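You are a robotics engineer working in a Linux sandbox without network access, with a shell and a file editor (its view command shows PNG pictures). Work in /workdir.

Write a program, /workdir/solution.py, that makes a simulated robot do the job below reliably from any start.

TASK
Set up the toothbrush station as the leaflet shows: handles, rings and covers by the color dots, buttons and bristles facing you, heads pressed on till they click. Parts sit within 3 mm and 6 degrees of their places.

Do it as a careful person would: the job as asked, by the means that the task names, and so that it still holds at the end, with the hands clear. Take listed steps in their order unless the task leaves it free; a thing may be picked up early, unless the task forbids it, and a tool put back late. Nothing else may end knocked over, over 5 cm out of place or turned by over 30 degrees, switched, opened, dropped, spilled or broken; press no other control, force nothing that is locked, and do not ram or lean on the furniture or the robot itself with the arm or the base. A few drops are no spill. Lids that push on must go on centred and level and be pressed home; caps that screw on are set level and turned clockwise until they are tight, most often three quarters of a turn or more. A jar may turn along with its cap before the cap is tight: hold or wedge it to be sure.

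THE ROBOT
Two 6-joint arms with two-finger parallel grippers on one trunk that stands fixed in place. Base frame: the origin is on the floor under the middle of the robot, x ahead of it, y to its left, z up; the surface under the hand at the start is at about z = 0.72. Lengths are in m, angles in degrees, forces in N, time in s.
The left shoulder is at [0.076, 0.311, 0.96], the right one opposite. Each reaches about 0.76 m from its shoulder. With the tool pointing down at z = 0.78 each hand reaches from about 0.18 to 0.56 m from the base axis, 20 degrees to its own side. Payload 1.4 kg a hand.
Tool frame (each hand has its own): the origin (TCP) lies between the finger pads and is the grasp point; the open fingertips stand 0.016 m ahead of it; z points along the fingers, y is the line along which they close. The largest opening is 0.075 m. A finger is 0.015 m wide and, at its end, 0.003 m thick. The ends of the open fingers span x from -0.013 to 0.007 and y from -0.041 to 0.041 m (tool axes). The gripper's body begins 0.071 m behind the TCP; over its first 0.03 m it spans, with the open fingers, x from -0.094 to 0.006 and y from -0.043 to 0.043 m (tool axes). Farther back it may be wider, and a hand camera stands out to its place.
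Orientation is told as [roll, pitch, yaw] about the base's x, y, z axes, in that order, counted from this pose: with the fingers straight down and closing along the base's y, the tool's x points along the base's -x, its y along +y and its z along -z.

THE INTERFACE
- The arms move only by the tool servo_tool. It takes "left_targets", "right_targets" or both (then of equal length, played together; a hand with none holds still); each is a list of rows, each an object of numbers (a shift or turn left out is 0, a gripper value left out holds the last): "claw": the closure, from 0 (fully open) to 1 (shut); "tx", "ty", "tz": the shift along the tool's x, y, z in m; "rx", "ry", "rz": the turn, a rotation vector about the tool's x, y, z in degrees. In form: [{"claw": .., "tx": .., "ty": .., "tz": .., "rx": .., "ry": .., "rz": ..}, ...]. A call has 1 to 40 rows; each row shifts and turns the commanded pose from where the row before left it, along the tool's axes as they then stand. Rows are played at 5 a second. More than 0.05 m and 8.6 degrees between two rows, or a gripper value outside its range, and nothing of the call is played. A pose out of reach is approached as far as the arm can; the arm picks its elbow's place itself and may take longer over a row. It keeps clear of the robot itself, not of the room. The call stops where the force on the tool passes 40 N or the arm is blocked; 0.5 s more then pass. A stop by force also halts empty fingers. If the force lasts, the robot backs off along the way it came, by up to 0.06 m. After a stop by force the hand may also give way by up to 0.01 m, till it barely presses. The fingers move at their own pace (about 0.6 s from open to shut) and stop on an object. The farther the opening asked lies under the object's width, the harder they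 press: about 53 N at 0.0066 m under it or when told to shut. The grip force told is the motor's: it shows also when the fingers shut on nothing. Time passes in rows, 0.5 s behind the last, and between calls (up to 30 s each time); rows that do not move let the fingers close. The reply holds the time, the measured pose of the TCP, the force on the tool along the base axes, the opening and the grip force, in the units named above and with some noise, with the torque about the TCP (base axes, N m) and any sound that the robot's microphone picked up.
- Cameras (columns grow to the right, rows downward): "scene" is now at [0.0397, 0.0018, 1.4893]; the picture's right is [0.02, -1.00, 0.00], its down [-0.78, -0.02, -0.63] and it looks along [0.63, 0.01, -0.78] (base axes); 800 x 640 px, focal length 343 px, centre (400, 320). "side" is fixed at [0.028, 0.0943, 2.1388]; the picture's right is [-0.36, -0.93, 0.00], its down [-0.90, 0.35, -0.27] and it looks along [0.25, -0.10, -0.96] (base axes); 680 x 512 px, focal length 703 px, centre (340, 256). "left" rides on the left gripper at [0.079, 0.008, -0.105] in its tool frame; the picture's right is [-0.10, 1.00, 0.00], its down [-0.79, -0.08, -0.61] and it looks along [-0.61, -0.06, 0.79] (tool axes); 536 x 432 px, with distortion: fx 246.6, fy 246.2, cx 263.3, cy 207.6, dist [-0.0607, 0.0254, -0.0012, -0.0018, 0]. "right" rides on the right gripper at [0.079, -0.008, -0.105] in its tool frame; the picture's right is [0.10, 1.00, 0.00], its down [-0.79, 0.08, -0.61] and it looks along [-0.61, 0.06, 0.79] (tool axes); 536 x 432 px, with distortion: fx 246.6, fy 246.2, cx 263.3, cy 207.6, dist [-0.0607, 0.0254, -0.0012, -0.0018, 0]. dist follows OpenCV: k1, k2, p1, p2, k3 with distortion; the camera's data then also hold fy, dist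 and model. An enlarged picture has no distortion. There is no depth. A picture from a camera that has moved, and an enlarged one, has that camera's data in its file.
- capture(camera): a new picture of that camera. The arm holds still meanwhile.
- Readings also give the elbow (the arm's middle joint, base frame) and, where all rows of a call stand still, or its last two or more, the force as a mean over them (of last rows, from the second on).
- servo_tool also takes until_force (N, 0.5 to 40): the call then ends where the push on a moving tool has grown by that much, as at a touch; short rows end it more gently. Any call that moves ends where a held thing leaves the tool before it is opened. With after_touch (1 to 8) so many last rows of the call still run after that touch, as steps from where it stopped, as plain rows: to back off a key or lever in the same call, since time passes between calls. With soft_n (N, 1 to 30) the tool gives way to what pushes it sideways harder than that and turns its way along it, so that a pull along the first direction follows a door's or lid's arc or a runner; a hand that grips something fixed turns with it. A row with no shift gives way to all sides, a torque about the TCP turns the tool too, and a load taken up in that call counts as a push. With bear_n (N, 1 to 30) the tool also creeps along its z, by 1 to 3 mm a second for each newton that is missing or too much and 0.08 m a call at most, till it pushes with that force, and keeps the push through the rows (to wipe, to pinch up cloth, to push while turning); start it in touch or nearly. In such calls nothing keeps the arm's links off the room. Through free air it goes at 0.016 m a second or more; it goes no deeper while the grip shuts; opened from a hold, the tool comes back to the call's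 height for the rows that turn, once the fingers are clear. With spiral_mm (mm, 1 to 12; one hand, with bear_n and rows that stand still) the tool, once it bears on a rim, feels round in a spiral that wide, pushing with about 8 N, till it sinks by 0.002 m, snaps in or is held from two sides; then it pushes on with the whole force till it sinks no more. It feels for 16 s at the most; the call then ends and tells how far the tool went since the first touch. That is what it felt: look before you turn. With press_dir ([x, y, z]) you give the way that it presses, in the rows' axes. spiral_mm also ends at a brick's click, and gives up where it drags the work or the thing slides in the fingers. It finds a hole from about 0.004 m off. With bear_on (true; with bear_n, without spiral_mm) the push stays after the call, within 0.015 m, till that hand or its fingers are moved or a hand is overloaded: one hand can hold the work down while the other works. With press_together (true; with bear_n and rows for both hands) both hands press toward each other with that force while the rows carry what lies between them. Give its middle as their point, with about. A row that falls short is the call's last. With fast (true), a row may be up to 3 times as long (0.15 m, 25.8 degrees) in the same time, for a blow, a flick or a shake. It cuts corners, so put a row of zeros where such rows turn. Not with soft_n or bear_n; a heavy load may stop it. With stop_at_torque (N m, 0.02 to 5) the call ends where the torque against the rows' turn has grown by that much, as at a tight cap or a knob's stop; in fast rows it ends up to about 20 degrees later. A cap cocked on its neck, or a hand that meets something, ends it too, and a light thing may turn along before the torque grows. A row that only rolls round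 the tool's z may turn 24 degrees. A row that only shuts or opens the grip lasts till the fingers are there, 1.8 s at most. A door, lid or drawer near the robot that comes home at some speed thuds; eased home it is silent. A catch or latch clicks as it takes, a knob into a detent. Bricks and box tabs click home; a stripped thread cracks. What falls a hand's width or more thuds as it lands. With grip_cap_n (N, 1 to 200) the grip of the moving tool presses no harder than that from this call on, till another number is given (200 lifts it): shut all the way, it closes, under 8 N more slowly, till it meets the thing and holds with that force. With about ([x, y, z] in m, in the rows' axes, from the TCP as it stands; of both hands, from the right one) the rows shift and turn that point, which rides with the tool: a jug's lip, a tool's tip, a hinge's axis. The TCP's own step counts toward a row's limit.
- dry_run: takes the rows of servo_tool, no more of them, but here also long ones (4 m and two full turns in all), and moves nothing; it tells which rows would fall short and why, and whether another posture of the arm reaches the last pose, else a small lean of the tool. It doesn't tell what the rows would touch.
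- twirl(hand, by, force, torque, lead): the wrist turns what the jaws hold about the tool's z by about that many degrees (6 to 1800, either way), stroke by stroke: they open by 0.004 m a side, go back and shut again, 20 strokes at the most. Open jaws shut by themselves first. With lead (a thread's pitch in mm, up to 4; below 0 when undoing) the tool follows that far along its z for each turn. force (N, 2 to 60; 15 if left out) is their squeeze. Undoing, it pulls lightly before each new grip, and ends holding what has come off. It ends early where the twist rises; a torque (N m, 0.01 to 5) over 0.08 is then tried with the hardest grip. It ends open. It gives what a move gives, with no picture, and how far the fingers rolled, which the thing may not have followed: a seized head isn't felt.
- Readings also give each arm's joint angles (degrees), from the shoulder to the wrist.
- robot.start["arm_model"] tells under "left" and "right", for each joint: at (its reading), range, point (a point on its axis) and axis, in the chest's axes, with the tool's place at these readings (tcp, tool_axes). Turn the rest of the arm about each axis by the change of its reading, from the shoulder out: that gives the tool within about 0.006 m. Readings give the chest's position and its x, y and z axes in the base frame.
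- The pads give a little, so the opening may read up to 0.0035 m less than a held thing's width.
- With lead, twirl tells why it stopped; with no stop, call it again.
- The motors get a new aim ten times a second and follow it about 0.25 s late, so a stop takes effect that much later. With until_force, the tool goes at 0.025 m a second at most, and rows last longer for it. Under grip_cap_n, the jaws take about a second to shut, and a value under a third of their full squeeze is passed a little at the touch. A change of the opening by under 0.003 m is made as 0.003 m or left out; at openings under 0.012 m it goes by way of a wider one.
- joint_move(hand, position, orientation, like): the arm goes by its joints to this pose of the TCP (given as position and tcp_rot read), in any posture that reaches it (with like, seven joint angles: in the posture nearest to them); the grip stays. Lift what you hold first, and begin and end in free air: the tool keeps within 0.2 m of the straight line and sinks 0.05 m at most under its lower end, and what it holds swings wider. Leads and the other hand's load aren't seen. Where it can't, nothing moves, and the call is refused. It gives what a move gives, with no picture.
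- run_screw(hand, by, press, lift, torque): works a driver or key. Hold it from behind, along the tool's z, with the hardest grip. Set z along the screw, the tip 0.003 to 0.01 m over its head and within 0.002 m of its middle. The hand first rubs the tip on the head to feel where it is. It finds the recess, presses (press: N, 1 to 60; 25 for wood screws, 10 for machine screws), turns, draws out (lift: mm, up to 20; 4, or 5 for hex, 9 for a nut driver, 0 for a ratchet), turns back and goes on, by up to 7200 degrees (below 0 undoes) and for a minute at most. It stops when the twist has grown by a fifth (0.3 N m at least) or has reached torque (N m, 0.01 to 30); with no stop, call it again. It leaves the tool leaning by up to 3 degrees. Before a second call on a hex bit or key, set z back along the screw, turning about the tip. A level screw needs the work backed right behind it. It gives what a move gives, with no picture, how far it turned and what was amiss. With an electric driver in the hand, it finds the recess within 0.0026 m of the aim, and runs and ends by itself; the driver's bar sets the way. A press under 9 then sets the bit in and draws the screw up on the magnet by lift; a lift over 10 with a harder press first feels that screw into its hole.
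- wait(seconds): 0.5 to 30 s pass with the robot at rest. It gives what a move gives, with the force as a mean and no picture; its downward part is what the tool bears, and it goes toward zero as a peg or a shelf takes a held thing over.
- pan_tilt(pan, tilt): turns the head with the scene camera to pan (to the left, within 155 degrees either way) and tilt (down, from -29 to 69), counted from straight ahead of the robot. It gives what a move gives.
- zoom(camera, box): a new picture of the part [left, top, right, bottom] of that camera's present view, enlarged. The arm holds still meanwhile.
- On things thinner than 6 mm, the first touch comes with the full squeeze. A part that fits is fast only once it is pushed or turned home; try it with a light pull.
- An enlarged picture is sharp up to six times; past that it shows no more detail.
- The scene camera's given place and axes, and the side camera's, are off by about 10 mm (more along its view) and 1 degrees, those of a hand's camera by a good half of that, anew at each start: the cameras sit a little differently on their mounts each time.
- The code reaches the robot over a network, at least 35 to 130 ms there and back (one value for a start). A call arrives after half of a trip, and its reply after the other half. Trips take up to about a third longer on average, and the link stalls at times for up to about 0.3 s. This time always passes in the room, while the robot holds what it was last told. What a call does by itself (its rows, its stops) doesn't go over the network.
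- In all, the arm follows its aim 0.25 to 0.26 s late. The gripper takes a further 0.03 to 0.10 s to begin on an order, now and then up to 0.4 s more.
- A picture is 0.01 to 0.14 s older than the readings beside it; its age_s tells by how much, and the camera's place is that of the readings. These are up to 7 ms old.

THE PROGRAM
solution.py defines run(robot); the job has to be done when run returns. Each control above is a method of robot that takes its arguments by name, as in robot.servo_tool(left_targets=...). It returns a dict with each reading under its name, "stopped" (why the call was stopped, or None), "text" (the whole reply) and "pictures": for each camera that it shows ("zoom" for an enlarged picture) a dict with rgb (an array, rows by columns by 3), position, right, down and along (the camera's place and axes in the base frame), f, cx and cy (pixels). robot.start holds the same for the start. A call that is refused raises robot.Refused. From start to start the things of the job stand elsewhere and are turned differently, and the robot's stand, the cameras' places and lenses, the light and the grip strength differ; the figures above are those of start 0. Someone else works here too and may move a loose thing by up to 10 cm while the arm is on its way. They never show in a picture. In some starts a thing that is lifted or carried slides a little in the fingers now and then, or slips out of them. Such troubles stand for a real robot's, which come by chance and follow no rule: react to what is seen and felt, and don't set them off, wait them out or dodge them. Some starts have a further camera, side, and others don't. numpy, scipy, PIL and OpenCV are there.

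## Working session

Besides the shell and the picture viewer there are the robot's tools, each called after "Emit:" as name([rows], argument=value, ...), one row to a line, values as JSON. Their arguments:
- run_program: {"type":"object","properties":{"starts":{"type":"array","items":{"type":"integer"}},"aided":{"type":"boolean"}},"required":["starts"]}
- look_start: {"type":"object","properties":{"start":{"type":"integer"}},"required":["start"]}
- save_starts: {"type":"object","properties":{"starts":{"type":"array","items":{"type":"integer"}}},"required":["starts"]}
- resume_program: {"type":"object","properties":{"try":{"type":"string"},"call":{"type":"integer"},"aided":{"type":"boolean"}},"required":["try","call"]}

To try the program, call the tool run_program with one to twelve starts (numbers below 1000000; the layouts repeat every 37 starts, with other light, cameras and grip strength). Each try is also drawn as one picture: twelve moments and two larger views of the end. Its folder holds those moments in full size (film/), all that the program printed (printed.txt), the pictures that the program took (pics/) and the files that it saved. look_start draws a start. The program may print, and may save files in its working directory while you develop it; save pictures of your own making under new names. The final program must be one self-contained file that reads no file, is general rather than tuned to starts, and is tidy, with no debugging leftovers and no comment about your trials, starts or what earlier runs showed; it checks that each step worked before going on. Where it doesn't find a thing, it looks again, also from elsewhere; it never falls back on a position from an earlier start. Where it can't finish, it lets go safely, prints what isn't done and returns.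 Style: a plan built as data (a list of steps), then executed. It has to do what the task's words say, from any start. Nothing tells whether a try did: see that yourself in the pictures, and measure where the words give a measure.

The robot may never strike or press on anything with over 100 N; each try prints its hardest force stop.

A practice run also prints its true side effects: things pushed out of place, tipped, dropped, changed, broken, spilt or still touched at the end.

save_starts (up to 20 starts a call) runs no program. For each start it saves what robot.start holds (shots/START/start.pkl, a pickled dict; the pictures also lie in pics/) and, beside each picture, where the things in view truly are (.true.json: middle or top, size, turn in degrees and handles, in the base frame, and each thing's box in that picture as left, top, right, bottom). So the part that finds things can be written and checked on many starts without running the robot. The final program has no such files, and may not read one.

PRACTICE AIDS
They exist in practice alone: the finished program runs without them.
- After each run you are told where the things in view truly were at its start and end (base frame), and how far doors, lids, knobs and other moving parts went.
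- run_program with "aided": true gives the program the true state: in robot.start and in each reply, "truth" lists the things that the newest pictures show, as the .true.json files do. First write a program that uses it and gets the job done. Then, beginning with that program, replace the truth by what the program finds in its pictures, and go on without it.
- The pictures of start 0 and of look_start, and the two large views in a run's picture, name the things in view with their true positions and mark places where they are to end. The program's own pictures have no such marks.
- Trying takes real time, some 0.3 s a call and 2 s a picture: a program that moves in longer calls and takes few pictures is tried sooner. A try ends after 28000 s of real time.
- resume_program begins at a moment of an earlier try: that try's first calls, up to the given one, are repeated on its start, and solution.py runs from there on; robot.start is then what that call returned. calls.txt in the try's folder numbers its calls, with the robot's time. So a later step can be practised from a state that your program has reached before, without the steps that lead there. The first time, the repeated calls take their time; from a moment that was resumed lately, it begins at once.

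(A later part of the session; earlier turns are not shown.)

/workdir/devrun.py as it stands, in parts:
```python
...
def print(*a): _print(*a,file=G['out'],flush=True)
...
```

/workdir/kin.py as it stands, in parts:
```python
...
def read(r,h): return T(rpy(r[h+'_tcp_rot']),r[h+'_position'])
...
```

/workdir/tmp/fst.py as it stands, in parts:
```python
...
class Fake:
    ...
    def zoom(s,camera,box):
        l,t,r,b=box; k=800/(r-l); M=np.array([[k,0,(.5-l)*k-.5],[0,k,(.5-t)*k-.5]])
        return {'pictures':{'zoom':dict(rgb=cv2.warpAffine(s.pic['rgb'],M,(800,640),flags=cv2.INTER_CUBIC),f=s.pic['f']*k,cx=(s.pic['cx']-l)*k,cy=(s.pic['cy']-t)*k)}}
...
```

View /workdir/tmp/a.png

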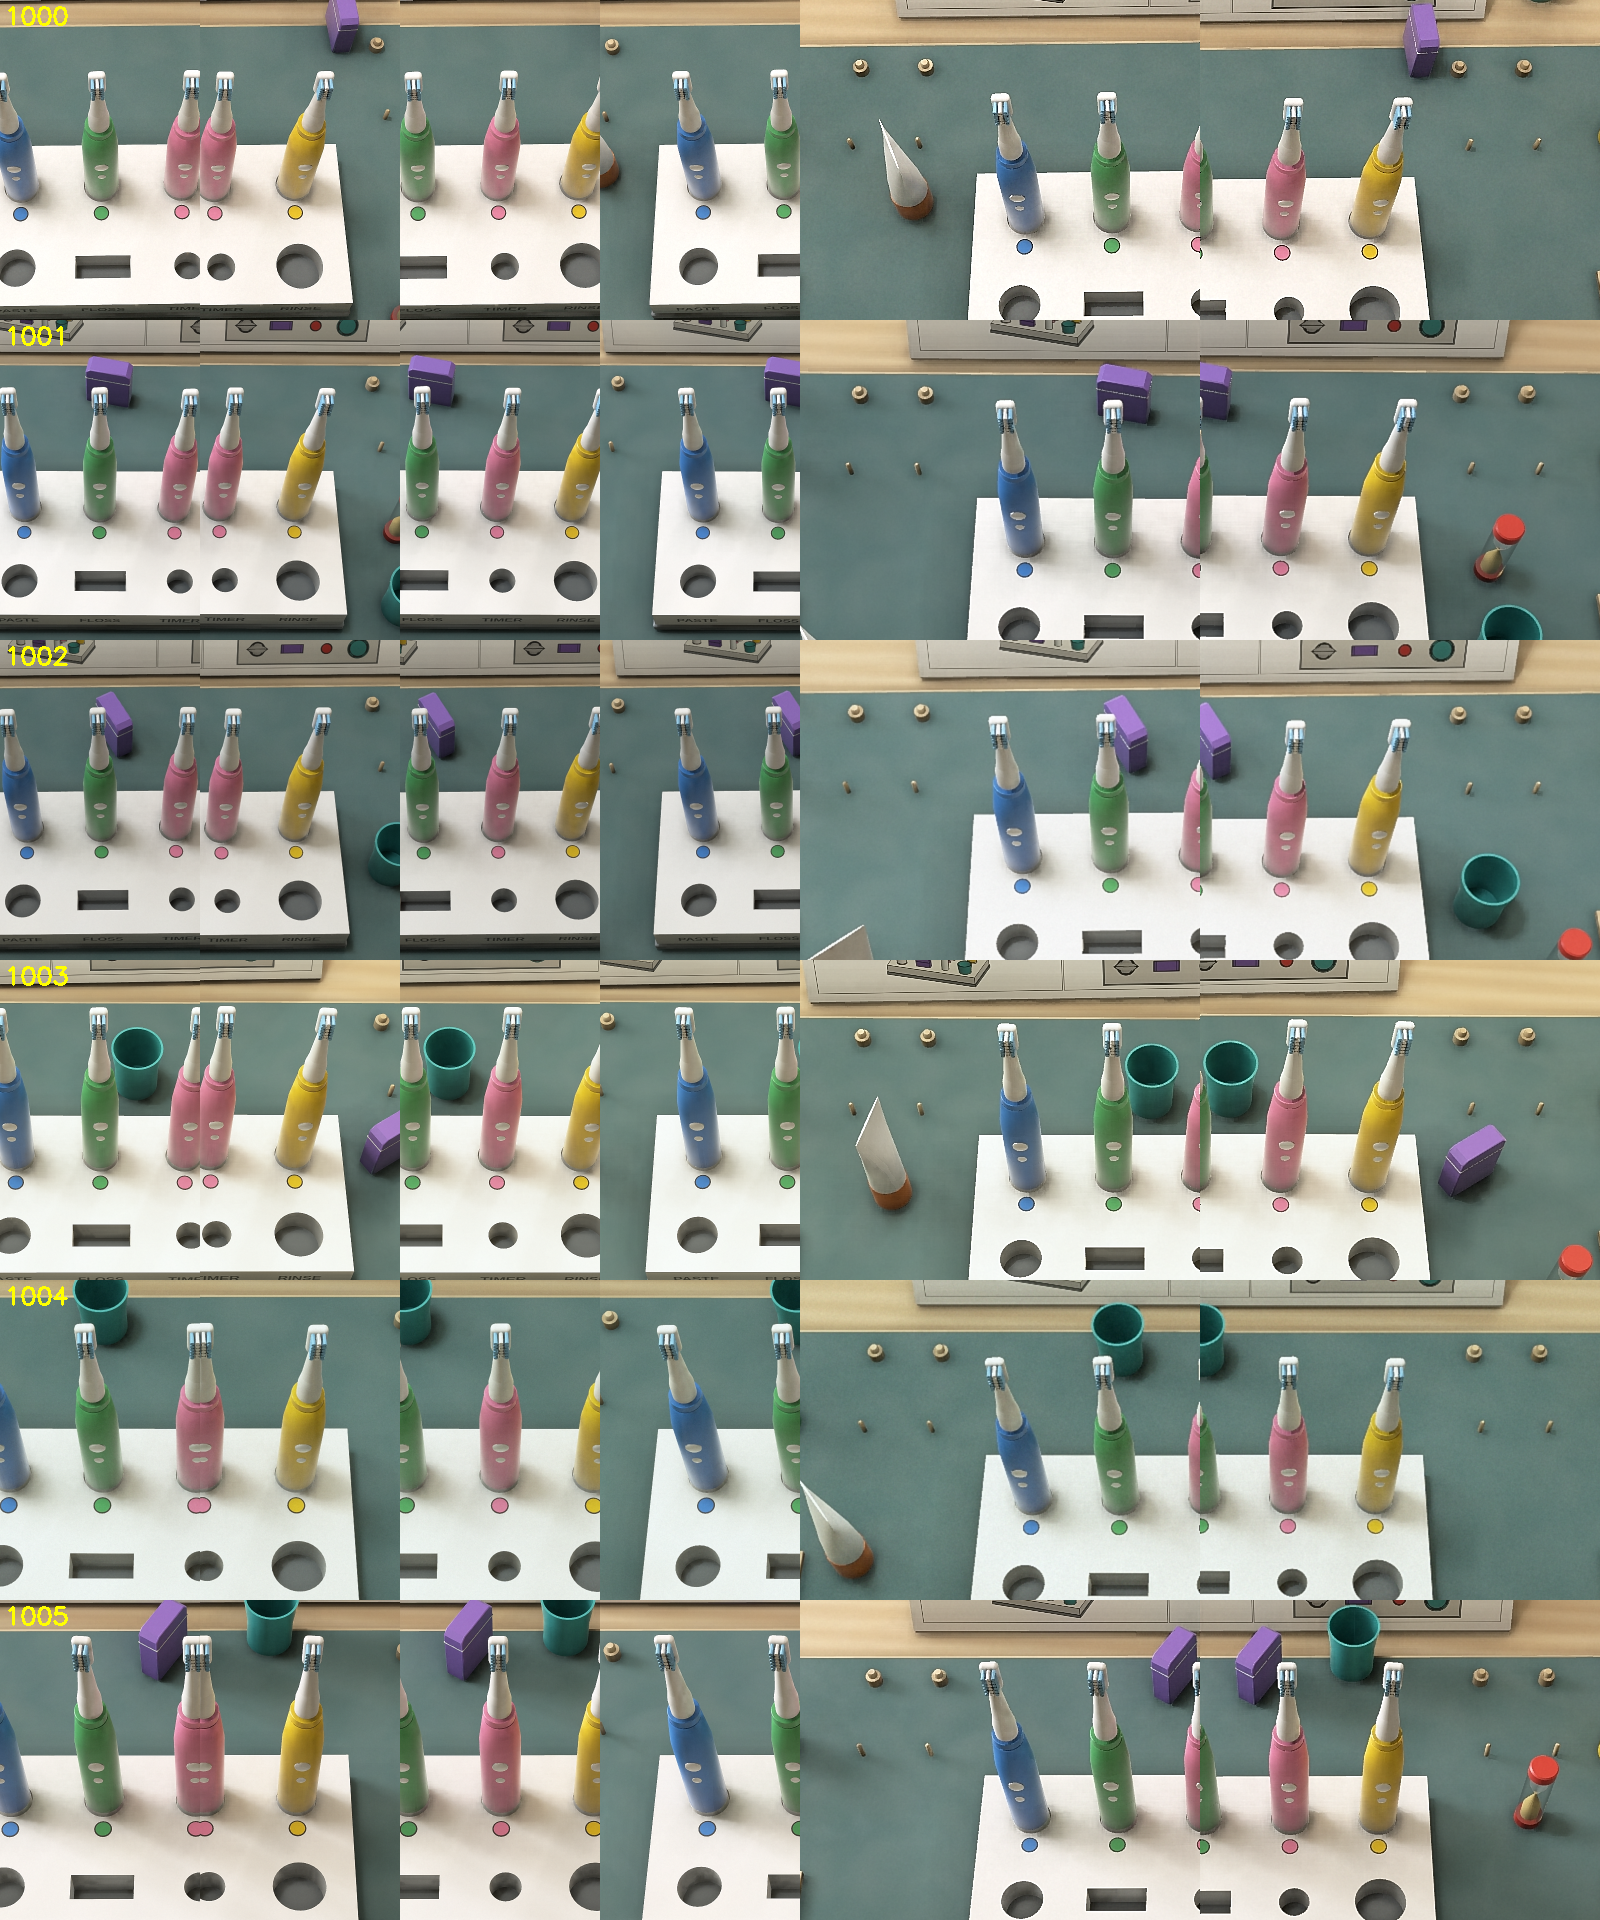

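Emit:
run_program(starts=[1006,1007,1008,1009,1010,1011])

```text
start 1006: the program ran to its end; ended at 1204 s after 995 calls; force stops 0; side effects: none; picture: runs/050_start1006/film.png
truly, at the start (base frame, m): blue toothbrush handle middle [0.35, -0.344, 0.745], turned -90.0 degrees; blue name ring middle [0.529, 0.11, 0.743], turned -90.0 degrees; blue bristle cover middle [0.573, -0.45, 0.732], turned 85.0 degrees; green toothbrush handle middle [0.351, 0.271, 0.745], turned -90.0 degrees; green name ring middle [0.529, -0.302, 0.743], turned -90.0 degrees; green bristle cover middle [0.467, 0.225, 0.747], turned -90.0 degrees; pink toothbrush handle middle [0.351, 0.206, 0.745], turned -90.0 degrees; pink name ring middle [0.529, -0.25, 0.743], turned -90.0 degrees; pink bristle cover middle [0.518, 0.35, 0.735], turned -148.0 degrees; yellow toothbrush handle middle [0.35, -0.411, 0.745], turned -90.0 degrees; yellow name ring middle [0.529, 0.162, 0.743], turned -90.0 degrees; yellow bristle cover middle [0.467, -0.365, 0.747], turned -90.0 degrees; small toothpaste tube middle [0.335, 0.154, 0.781], turned -105.0 degrees; purple floss case middle [0.457, -0.045, 0.757], turned -123.0 degrees; red sand timer middle [0.287, -0.235, 0.767], turned 40.0 degrees; teal rinse cup middle [0.5, -0.142, 0.756], turned -96.0 degrees
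truly, at the end (base frame, m): blue toothbrush handle middle [0.386, 0.023, 0.813], turned -90.0 degrees; blue name ring middle [0.386, 0.023, 0.865], turned -113.0 degrees; blue bristle cover middle [0.387, 0.024, 0.922], turned 153.0 degrees; green toothbrush handle middle [0.387, -0.039, 0.813], turned -90.0 degrees; green name ring middle [0.387, -0.039, 0.865], turned -64.0 degrees; green bristle cover middle [0.387, -0.04, 0.923], turned -136.0 degrees; pink toothbrush handle middle [0.387, -0.101, 0.813], turned -90.0 degrees; pink name ring middle [0.387, -0.101, 0.865], turned -76.0 degrees; pink bristle cover middle [0.388, -0.102, 0.923], turned 75.0 degrees; yellow toothbrush handle middle [0.387, -0.162, 0.813], turned -88.0 degrees; yellow name ring middle [0.387, -0.162, 0.865], turned -30.0 degrees; yellow bristle cover middle [0.388, -0.162, 0.923], turned -30.0 degrees; small toothpaste tube middle [0.321, 0.024, 0.789], turned -90.0 degrees; purple floss case middle [0.321, -0.04, 0.765], turned -91.0 degrees; red sand timer middle [0.321, -0.104, 0.775], turned 55.0 degrees; teal rinse cup middle [0.321, -0.163, 0.764], turned -67.0 degrees
The station is set up.

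start 1007: the program ran to its end; ended at 1223 s after 964 calls; force stops 0; side effects: none; picture: runs/050_start1007/film.png
truly, at the start (base frame, m): blue toothbrush handle middle [0.4, -0.294, 0.745], turned -90.0 degrees; blue name ring middle [0.579, 0.16, 0.743], turned -90.0 degrees; blue bristle cover middle [0.594, -0.407, 0.747], turned 114.0 degrees; green toothbrush handle middle [0.401, 0.321, 0.745], turned -90.0 degrees; green name ring middle [0.579, -0.252, 0.743], turned -90.0 degrees; green bristle cover middle [0.517, 0.275, 0.747], turned -90.0 degrees; pink toothbrush handle middle [0.401, 0.256, 0.745], turned -90.0 degrees; pink name ring middle [0.579, -0.2, 0.743], turned -90.0 degrees; pink bristle cover middle [0.594, 0.349, 0.747], turned -4.0 degrees; yellow toothbrush handle middle [0.4, -0.361, 0.745], turned -90.0 degrees; yellow name ring middle [0.579, 0.212, 0.743], turned -90.0 degrees; yellow bristle cover middle [0.525, -0.329, 0.747], turned -167.0 degrees; small toothpaste tube middle [0.322, 0.177, 0.781], turned -52.0 degrees; purple floss case middle [0.517, 0.025, 0.757], turned 5.0 degrees; red sand timer middle [0.675, -0.275, 0.755], turned -120.0 degrees; teal rinse cup middle [0.567, -0.057, 0.756], turned 79.0 degrees
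truly, at the end (base frame, m): blue toothbrush handle middle [0.437, 0.073, 0.813], turned -91.0 degrees; blue name ring middle [0.437, 0.073, 0.865], turned -104.0 degrees; blue bristle cover middle [0.437, 0.074, 0.923], turned -127.0 degrees; green toothbrush handle middle [0.437, 0.011, 0.813], turned -90.0 degrees; green name ring middle [0.436, 0.011, 0.865], turned -62.0 degrees; green bristle cover middle [0.437, 0.011, 0.923], turned -150.0 degrees; pink toothbrush handle middle [0.437, -0.052, 0.813], turned -91.0 degrees; pink name ring middle [0.437, -0.051, 0.865], turned -99.0 degrees; pink bristle cover middle [0.437, -0.052, 0.922], turned -65.0 degrees; yellow toothbrush handle middle [0.437, -0.113, 0.813], turned -90.0 degrees; yellow name ring middle [0.437, -0.113, 0.865], turned -129.0 degrees; yellow bristle cover middle [0.438, -0.112, 0.922], turned -122.0 degrees; small toothpaste tube middle [0.371, 0.074, 0.789], turned -91.0 degrees; purple floss case middle [0.37, 0.011, 0.765], turned 90.0 degrees; red sand timer middle [0.372, -0.054, 0.775], turned -105.0 degrees; teal rinse cup middle [0.37, -0.113, 0.764], turned 33.0 degrees
The station is set up.

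start 1008: the program ran to its end; ended at 1158 s after 947 calls; force stops 0; side effects: none; picture: runs/050_start1008/film.png
truly, at the start (base frame, m): blue toothbrush handle middle [0.4, -0.244, 0.745], turned -90.0 degrees; blue name ring middle [0.579, 0.21, 0.743], turned -90.0 degrees; blue bristle cover middle [0.58, -0.335, 0.747], turned -147.0 degrees; green toothbrush handle middle [0.401, 0.371, 0.745], turned -90.0 degrees; green name ring middle [0.579, -0.202, 0.743], turned -90.0 degrees; green bristle cover middle [0.517, 0.325, 0.747], turned -90.0 degrees; pink toothbrush handle middle [0.401, 0.306, 0.745], turned -90.0 degrees; pink name ring middle [0.579, -0.15, 0.743], turned -90.0 degrees; pink bristle cover middle [0.541, 0.379, 0.747], turned -90.0 degrees; yellow toothbrush handle middle [0.4, -0.311, 0.745], turned -90.0 degrees; yellow name ring middle [0.579, 0.262, 0.743], turned -90.0 degrees; yellow bristle cover middle [0.561, -0.252, 0.747], turned 162.0 degrees; small toothpaste tube middle [0.325, 0.22, 0.781], turned 130.0 degrees; purple floss case middle [0.529, 0.121, 0.757], turned 0.0 degrees; red sand timer middle [0.584, -0.07, 0.767], turned 149.0 degrees; teal rinse cup middle [0.52, 0.052, 0.756], turned 70.0 degrees
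truly, at the end (base frame, m): blue toothbrush handle middle [0.437, 0.123, 0.813], turned -89.0 degrees; blue name ring middle [0.437, 0.124, 0.865], turned -100.0 degrees; blue bristle cover middle [0.437, 0.123, 0.923], turned -86.0 degrees; green toothbrush handle middle [0.437, 0.061, 0.813], turned -92.0 degrees; green name ring middle [0.437, 0.061, 0.865], turned -135.0 degrees; green bristle cover middle [0.438, 0.061, 0.923], turned -125.0 degrees; pink toothbrush handle middle [0.437, -0.001, 0.813], turned -91.0 degrees; pink name ring middle [0.437, -0.002, 0.865], turned -92.0 degrees; pink bristle cover middle [0.438, -0.001, 0.923], turned -166.0 degrees; yellow toothbrush handle middle [0.437, -0.063, 0.813], turned -90.0 degrees; yellow name ring middle [0.437, -0.063, 0.865], turned -142.0 degrees; yellow bristle cover middle [0.438, -0.062, 0.922], turned -153.0 degrees; small toothpaste tube middle [0.371, 0.126, 0.789], turned 89.0 degrees; purple floss case middle [0.371, 0.06, 0.765], turned 90.0 degrees; red sand timer middle [0.371, -0.005, 0.775], turned 119.0 degrees; teal rinse cup middle [0.371, -0.063, 0.764], turned 145.0 degrees
The station is set up.

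start 1009: the program ran to its end; ended at 1331 s after 1046 calls; force stops 0; side effects: none; picture: runs/050_start1009/film.png
truly, at the start (base frame, m): blue toothbrush handle middle [0.3, -0.344, 0.745], turned -90.0 degrees; blue name ring middle [0.479, 0.11, 0.743], turned -90.0 degrees; blue bristle cover middle [0.441, -0.445, 0.747], turned 171.0 degrees; green toothbrush handle middle [0.301, 0.271, 0.745], turned -90.0 degrees; green name ring middle [0.479, -0.302, 0.743], turned -90.0 degrees; green bristle cover middle [0.417, 0.225, 0.747], turned -90.0 degrees; pink toothbrush handle middle [0.301, 0.206, 0.745], turned -90.0 degrees; pink name ring middle [0.479, -0.25, 0.743], turned -90.0 degrees; pink bristle cover middle [0.457, 0.267, 0.747], turned -63.0 degrees; yellow toothbrush handle middle [0.3, -0.411, 0.745], turned -90.0 degrees; yellow name ring middle [0.479, 0.162, 0.743], turned -90.0 degrees; yellow bristle cover middle [0.413, -0.345, 0.747], turned 101.0 degrees; small toothpaste tube middle [0.47, 0.204, 0.781], turned -10.0 degrees; purple floss case middle [0.471, 0.005, 0.757], turned 22.0 degrees; red sand timer middle [0.348, -0.248, 0.767], turned 103.0 degrees; teal rinse cup middle [0.463, -0.07, 0.756], turned -135.0 degrees
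truly, at the end (base frame, m): blue toothbrush handle middle [0.337, 0.023, 0.813], turned -91.0 degrees; blue name ring middle [0.336, 0.023, 0.865], turned -116.0 degrees; blue bristle cover middle [0.337, 0.023, 0.923], turned -56.0 degrees; green toothbrush handle middle [0.337, -0.039, 0.813], turned -89.0 degrees; green name ring middle [0.337, -0.04, 0.865], turned -45.0 degrees; green bristle cover middle [0.337, -0.039, 0.923], turned -149.0 degrees; pink toothbrush handle middle [0.337, -0.102, 0.813], turned -90.0 degrees; pink name ring middle [0.337, -0.101, 0.865], turned -65.0 degrees; pink bristle cover middle [0.337, -0.101, 0.923], turned -170.0 degrees; yellow toothbrush handle middle [0.337, -0.163, 0.813], turned -90.0 degrees; yellow name ring middle [0.337, -0.163, 0.865], turned -146.0 degrees; yellow bristle cover middle [0.338, -0.163, 0.923], turned 144.0 degrees; small toothpaste tube middle [0.27, 0.025, 0.789], turned -89.0 degrees; purple floss case middle [0.271, -0.039, 0.765], turned 90.0 degrees; red sand timer middle [0.271, -0.104, 0.775], turned 119.0 degrees; teal rinse cup middle [0.271, -0.163, 0.764], turned -150.0 degrees
The station is set up.

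start 1010: the program ran to its end; ended at 1239 s after 938 calls; force stops 0; side effects: none; picture: runs/050_start1010/film.png
truly, at the start (base frame, m): blue toothbrush handle middle [0.35, -0.344, 0.745], turned -90.0 degrees; blue name ring middle [0.529, 0.11, 0.743], turned -90.0 degrees; blue bristle cover middle [0.484, -0.409, 0.747], turned 12.0 degrees; green toothbrush handle middle [0.351, 0.271, 0.745], turned -90.0 degrees; green name ring middle [0.529, -0.302, 0.743], turned -90.0 degrees; green bristle cover middle [0.466, 0.252, 0.747], turned 140.0 degrees; pink toothbrush handle middle [0.351, 0.206, 0.745], turned -90.0 degrees; pink name ring middle [0.529, -0.25, 0.743], turned -90.0 degrees; pink bristle cover middle [0.528, 0.362, 0.733], turned 2.0 degrees; yellow toothbrush handle middle [0.35, -0.411, 0.745], turned -90.0 degrees; yellow name ring middle [0.529, 0.162, 0.743], turned -90.0 degrees; yellow bristle cover middle [0.467, -0.365, 0.747], turned -90.0 degrees; small toothpaste tube middle [0.283, 0.131, 0.781], turned -114.0 degrees; purple floss case middle [0.478, 0.033, 0.757], turned -153.0 degrees; red sand timer middle [0.523, -0.082, 0.767], turned -116.0 degrees; teal rinse cup middle [0.537, 0.013, 0.756], turned 97.0 degrees
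truly, at the end (base frame, m): blue toothbrush handle middle [0.387, 0.023, 0.813], turned -90.0 degrees; blue name ring middle [0.387, 0.024, 0.865], turned -117.0 degrees; blue bristle cover middle [0.387, 0.023, 0.922], turned 133.0 degrees; green toothbrush handle middle [0.386, -0.039, 0.813], turned -89.0 degrees; green name ring middle [0.386, -0.039, 0.865], turned -63.0 degrees; green bristle cover middle [0.387, -0.039, 0.923], turned 62.0 degrees; pink toothbrush handle middle [0.387, -0.102, 0.813], turned -90.0 degrees; pink name ring middle [0.387, -0.101, 0.865], turned -80.0 degrees; pink bristle cover middle [0.387, -0.102, 0.923], turned -31.0 degrees; yellow toothbrush handle middle [0.387, -0.163, 0.813], turned -90.0 degrees; yellow name ring middle [0.387, -0.163, 0.865], turned -97.0 degrees; yellow bristle cover middle [0.388, -0.163, 0.922], turned -46.0 degrees; small toothpaste tube middle [0.32, 0.025, 0.789], turned -90.0 degrees; purple floss case middle [0.321, -0.039, 0.765], turned -90.0 degrees; red sand timer middle [0.321, -0.104, 0.775], turned -87.0 degrees; teal rinse cup middle [0.321, -0.163, 0.764], turned 81.0 degrees
The station is set up.

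start 1011: the program ran to its end; ended at 1190 s after 962 calls; force stops 0; side effects: none; picture: runs/050_start1011/film.png
truly, at the start (base frame, m): blue toothbrush handle middle [0.35, -0.144, 0.745], turned -90.0 degrees; blue name ring middle [0.529, 0.31, 0.743], turned -90.0 degrees; blue bristle cover middle [0.509, -0.189, 0.747], turned 78.0 degrees; green toothbrush handle middle [0.351, 0.471, 0.745], turned -90.0 degrees; green name ring middle [0.529, -0.102, 0.743], turned -90.0 degrees; green bristle cover middle [0.512, 0.445, 0.747], turned -159.0 degrees; pink toothbrush handle middle [0.351, 0.406, 0.745], turned -90.0 degrees; pink name ring middle [0.529, -0.05, 0.743], turned -90.0 degrees; pink bristle cover middle [0.585, 0.462, 0.732], turned -90.0 degrees; yellow toothbrush handle middle [0.35, -0.211, 0.745], turned -90.0 degrees; yellow name ring middle [0.529, 0.362, 0.743], turned -90.0 degrees; yellow bristle cover middle [0.467, -0.165, 0.747], turned -90.0 degrees; small toothpaste tube middle [0.374, 0.34, 0.781], turned -117.0 degrees; purple floss case middle [0.47, 0.087, 0.757], turned -102.0 degrees; red sand timer middle [0.266, 0.122, 0.767], turned -90.0 degrees; teal rinse cup middle [0.538, 0.029, 0.756], turned -38.0 degrees
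truly, at the end (base frame, m): blue toothbrush handle middle [0.387, 0.223, 0.813], turned -92.0 degrees; blue name ring middle [0.387, 0.223, 0.865], turned -90.0 degrees; blue bristle cover middle [0.387, 0.223, 0.923], turned 93.0 degrees; green toothbrush handle middle [0.387, 0.161, 0.813], turned -90.0 degrees; green name ring middle [0.387, 0.161, 0.865], turned -45.0 degrees; green bristle cover middle [0.387, 0.161, 0.923], turned 174.0 degrees; pink toothbrush handle middle [0.387, 0.099, 0.813], turned -90.0 degrees; pink name ring middle [0.386, 0.099, 0.865], turned -44.0 degrees; pink bristle cover middle [0.387, 0.098, 0.923], turned -89.0 degrees; yellow toothbrush handle middle [0.386, 0.037, 0.813], turned -90.0 degrees; yellow name ring middle [0.386, 0.037, 0.865], turned -128.0 degrees; yellow bristle cover middle [0.387, 0.038, 0.923], turned -58.0 degrees; small toothpaste tube middle [0.321, 0.225, 0.789], turned -90.0 degrees; purple floss case middle [0.321, 0.159, 0.765], turned -90.0 degrees; red sand timer middle [0.321, 0.096, 0.775], turned -120.0 degrees; teal rinse cup middle [0.321, 0.037, 0.764], turned -7.0 degrees
The station is set up.
```

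```bash
cd /workdir && md5sum solution.py final.py runs/049_*/solution.py runs/050_*/solution.py | cut -c1-70 && cat runs/050_*/printed.txt && python tmp/hd.py 050
```

```text
9708af313366c5188413cbe230ee68ee  solution.py
9708af313366c5188413cbe230ee68ee  final.py
9708af313366c5188413cbe230ee68ee  runs/049_start1000/solution.py
9708af313366c5188413cbe230ee68ee  runs/049_start1001/solution.py
9708af313366c5188413cbe230ee68ee  runs/049_start1002/solution.py
9708af313366c5188413cbe230ee68ee  runs/049_start1003/solution.py
9708af313366c5188413cbe230ee68ee  runs/049_start1004/solution.py
9708af313366c5188413cbe230ee68ee  runs/049_start1005/solution.py
9708af313366c5188413cbe230ee68ee  runs/050_start1006/solution.py
9708af313366c5188413cbe230ee68ee  runs/050_start1007/solution.py
9708af313366c5188413cbe230ee68ee  runs/050_start1008/solution.py
9708af313366c5188413cbe230ee68ee  runs/050_start1009/solution.py
9708af313366c5188413cbe230ee68ee  runs/050_start1010/solution.py
9708af313366c5188413cbe230ee68ee  runs/050_start1011/solution.py
The station is set up.
The station is set up.
The station is set up.
The station is set up.
The station is set up.
The station is set up.
/050_start1006 [(264, 6), (587, 6), (790, 8), (816, 10), (984, 12)]
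/050_start1007 [(228, 6), (590, 6), (766, 10), (953, 12)]
/050_start1008 [(237, 6), (606, 6), (771, 10), (936, 12)]
/050_start1009 [(337, 6), (684, 6), (846, 10), (1035, 12)]
/050_start1010 [(222, 6), (552, 6), (715, 10), (927, 12)]
/050_start1011 [(248, 6), (591, 6), (777, 10), (951, 12)]
```

View /workdir/tmp/a.png

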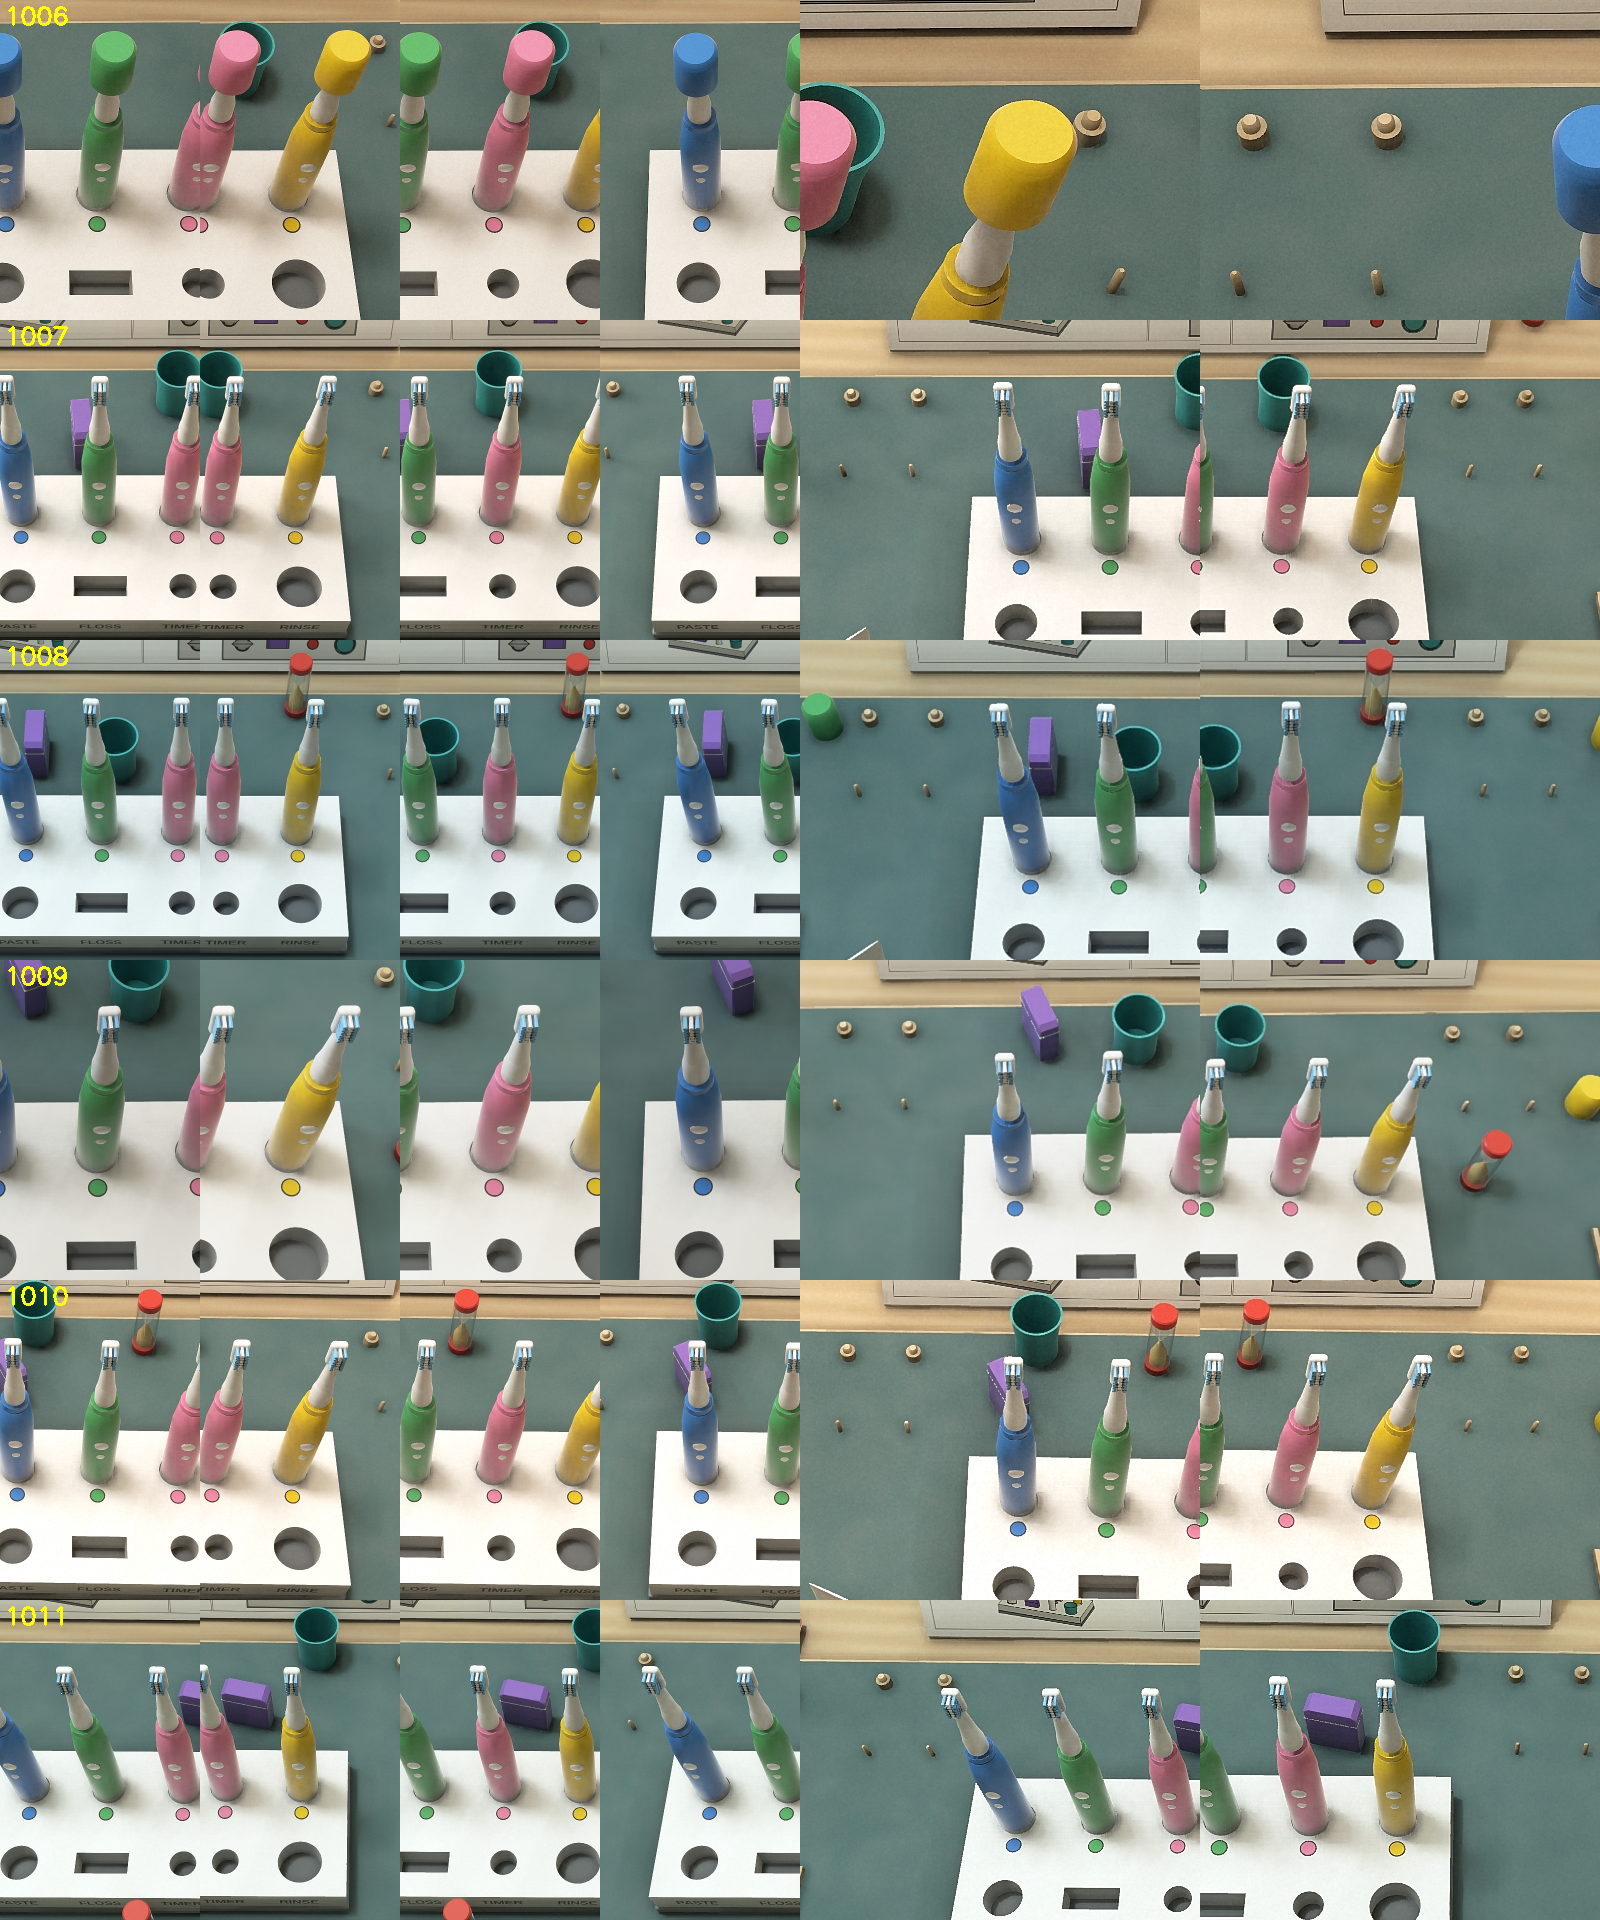

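```bash
cd /workdir && cat > tmp/hd2.py <<'EOF'
import sys,glob,json,os,cv2,numpy as np
def pics(d):
    calls=[l.split() for l in open(d+'/calls.txt') if l[0].isdigit()]
    files=sorted(glob.glob(d+'/pics/*zoom.png'),key=lambda f:int(os.path.basename(f).split('_')[0]))
    return dict(zip([int(c[0]) for c in calls if c[3]=='zoom'],files))
ims=[]
for d,lo,hi,step in (('050_start1006',587,592,1),('050_start1006',798,815,1),('049_start1003',736,754,1)):
    P=pics('/workdir/runs/'+d); ns=[n for n in P if lo<=n<=hi][:6]
    row=[]
    for n in ns:
        i=cv2.resize(cv2.imread(P[n]),(280,224),interpolation=cv2.INTER_AREA); cv2.putText(i,f'{d[-4:]}:{n}',(4,18),0,.55,(0,255,255),2); row.append(i)
    row+=[np.zeros((224,280,3),np.uint8)]*(6-len(row)); ims.append(np.hstack(row))
cv2.imwrite('/workdir/tmp/a.png',np.vstack(ims))
ends=[]
for d in sorted(glob.glob('/workdir/runs/049*')+glob.glob('/workdir/runs/050*')):
    P=pics(d); n=sorted(P)[-10]
    i=cv2.resize(cv2.imread(P[n]),(400,320),interpolation=cv2.INTER_AREA); cv2.putText(i,d[-4:],(4,22),0,.7,(0,255,255),2); ends.append(i)
cv2.imwrite('/workdir/tmp/b.png',np.vstack([np.hstack(ends[k:k+4]) for k in range(0,12,4)]))
EOF
python tmp/hd2.py; awk 'length>120' solution.py | wc -l; grep -n -i "note(\|open(\|pickle\|truth\|imwrite\|start [0-9]\|trial" solution.py; head -20 solution.py; python -c "import ast;ast.parse(open('/workdir/solution.py').read());print('ok')"
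```

```text
0
"""Sets up the toothbrush station with two arms and their cameras.

Lengths are in mm, angles in degrees, forces in N.  Poses are 4x4 matrices in the
station's frame: origin in the middle of its top, x away from the robot, z up.
"""
from contextlib import contextmanager, suppress
from dataclasses import dataclass, replace
from functools import partial
from itertools import groupby, product

import cv2
import numpy as np
from scipy.optimize import linear_sum_assignment
from scipy.sparse.csgraph import dijkstra
from scipy.spatial import ConvexHull

cv2.setNumThreads(1)


class Trouble(Exception):
ok
```

View /workdir/tmp/a.png

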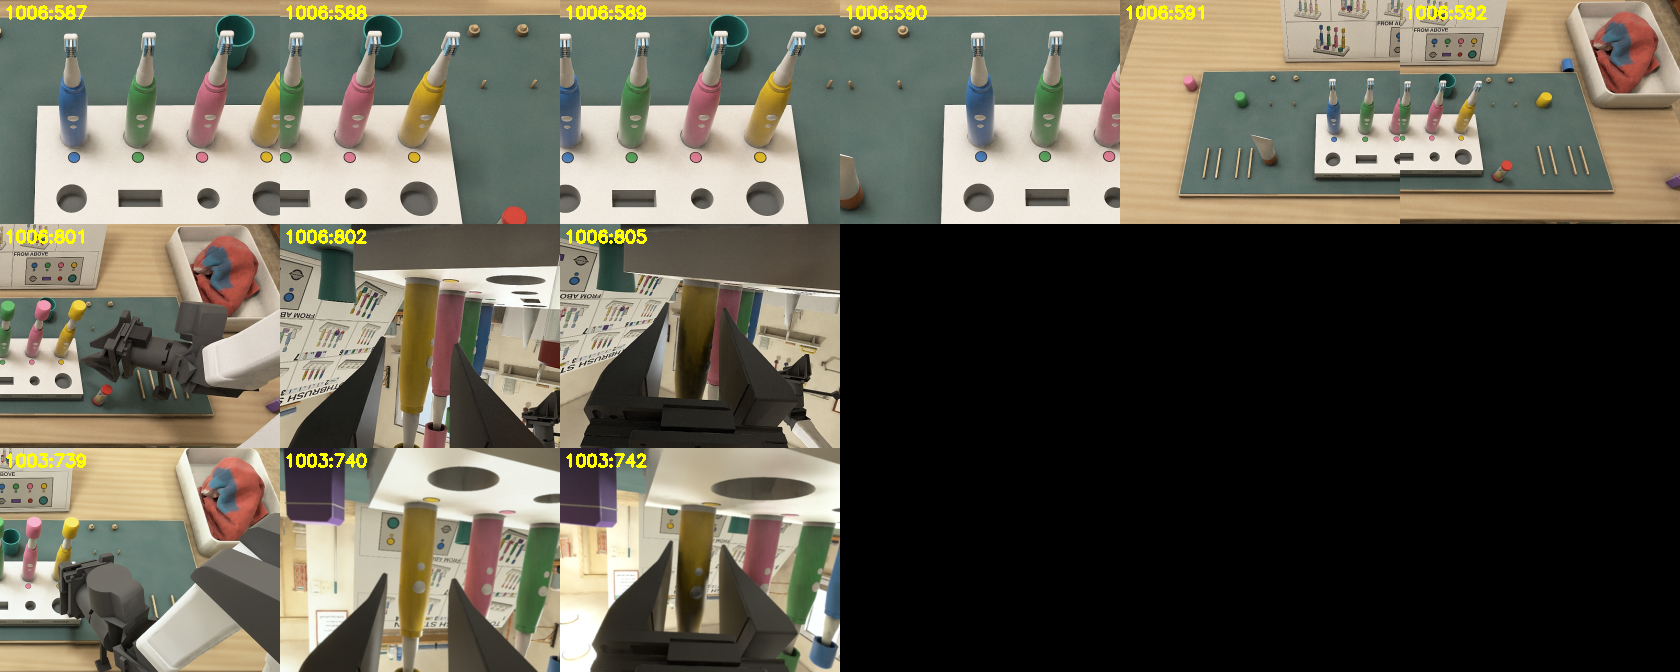

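View /workdir/tmp/b.png

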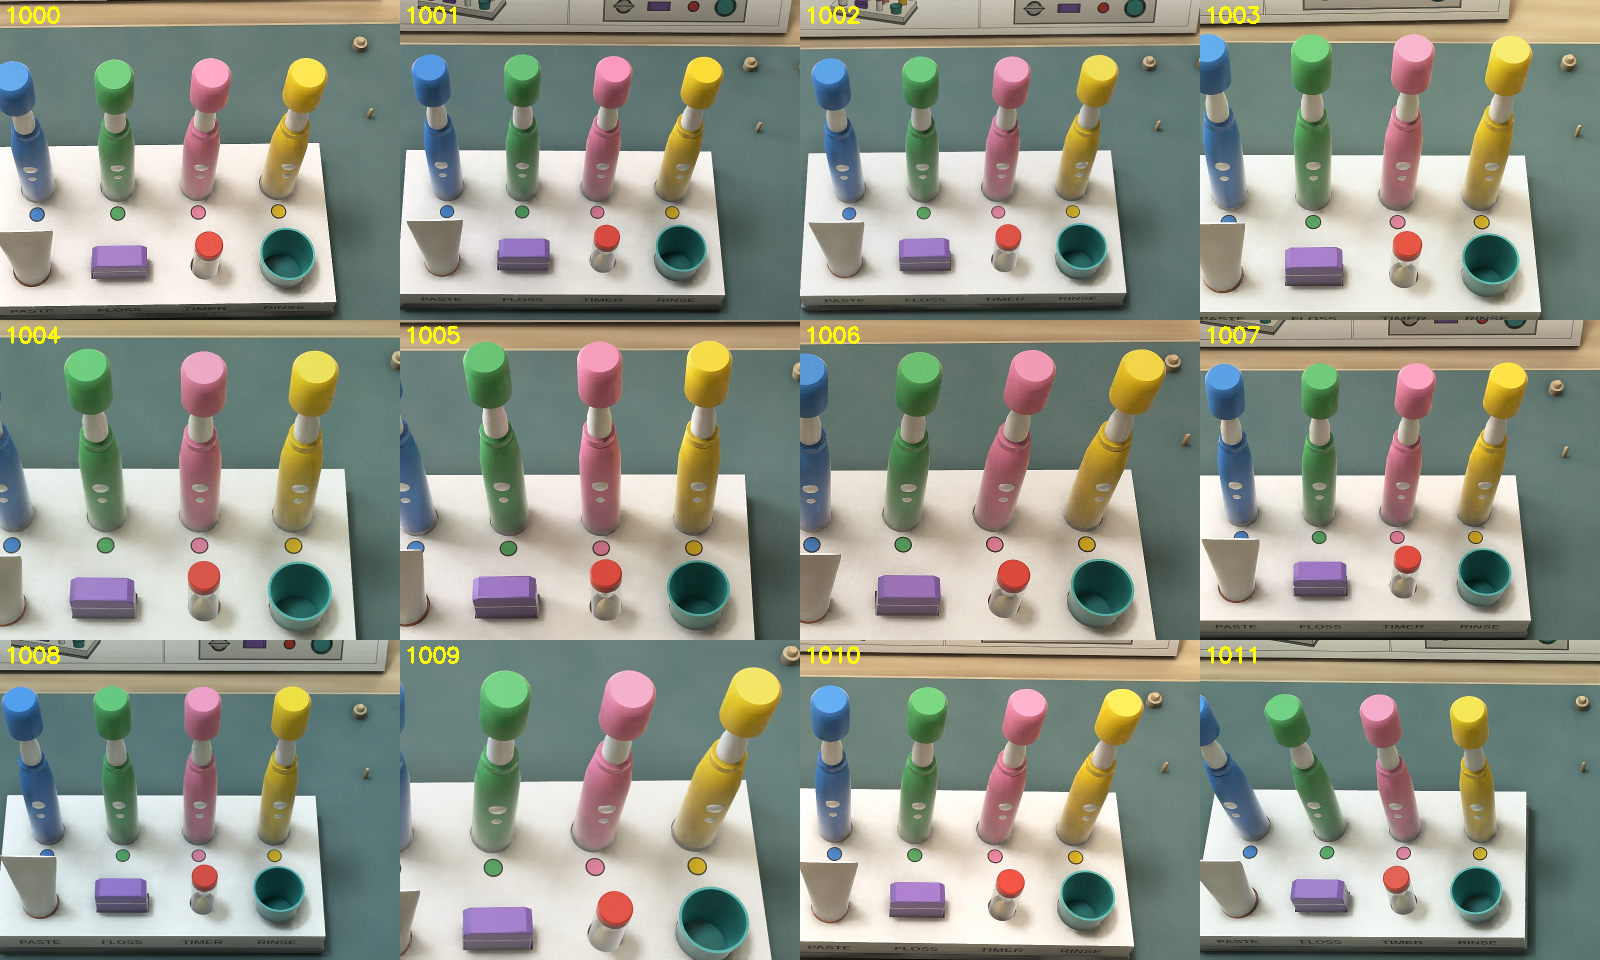

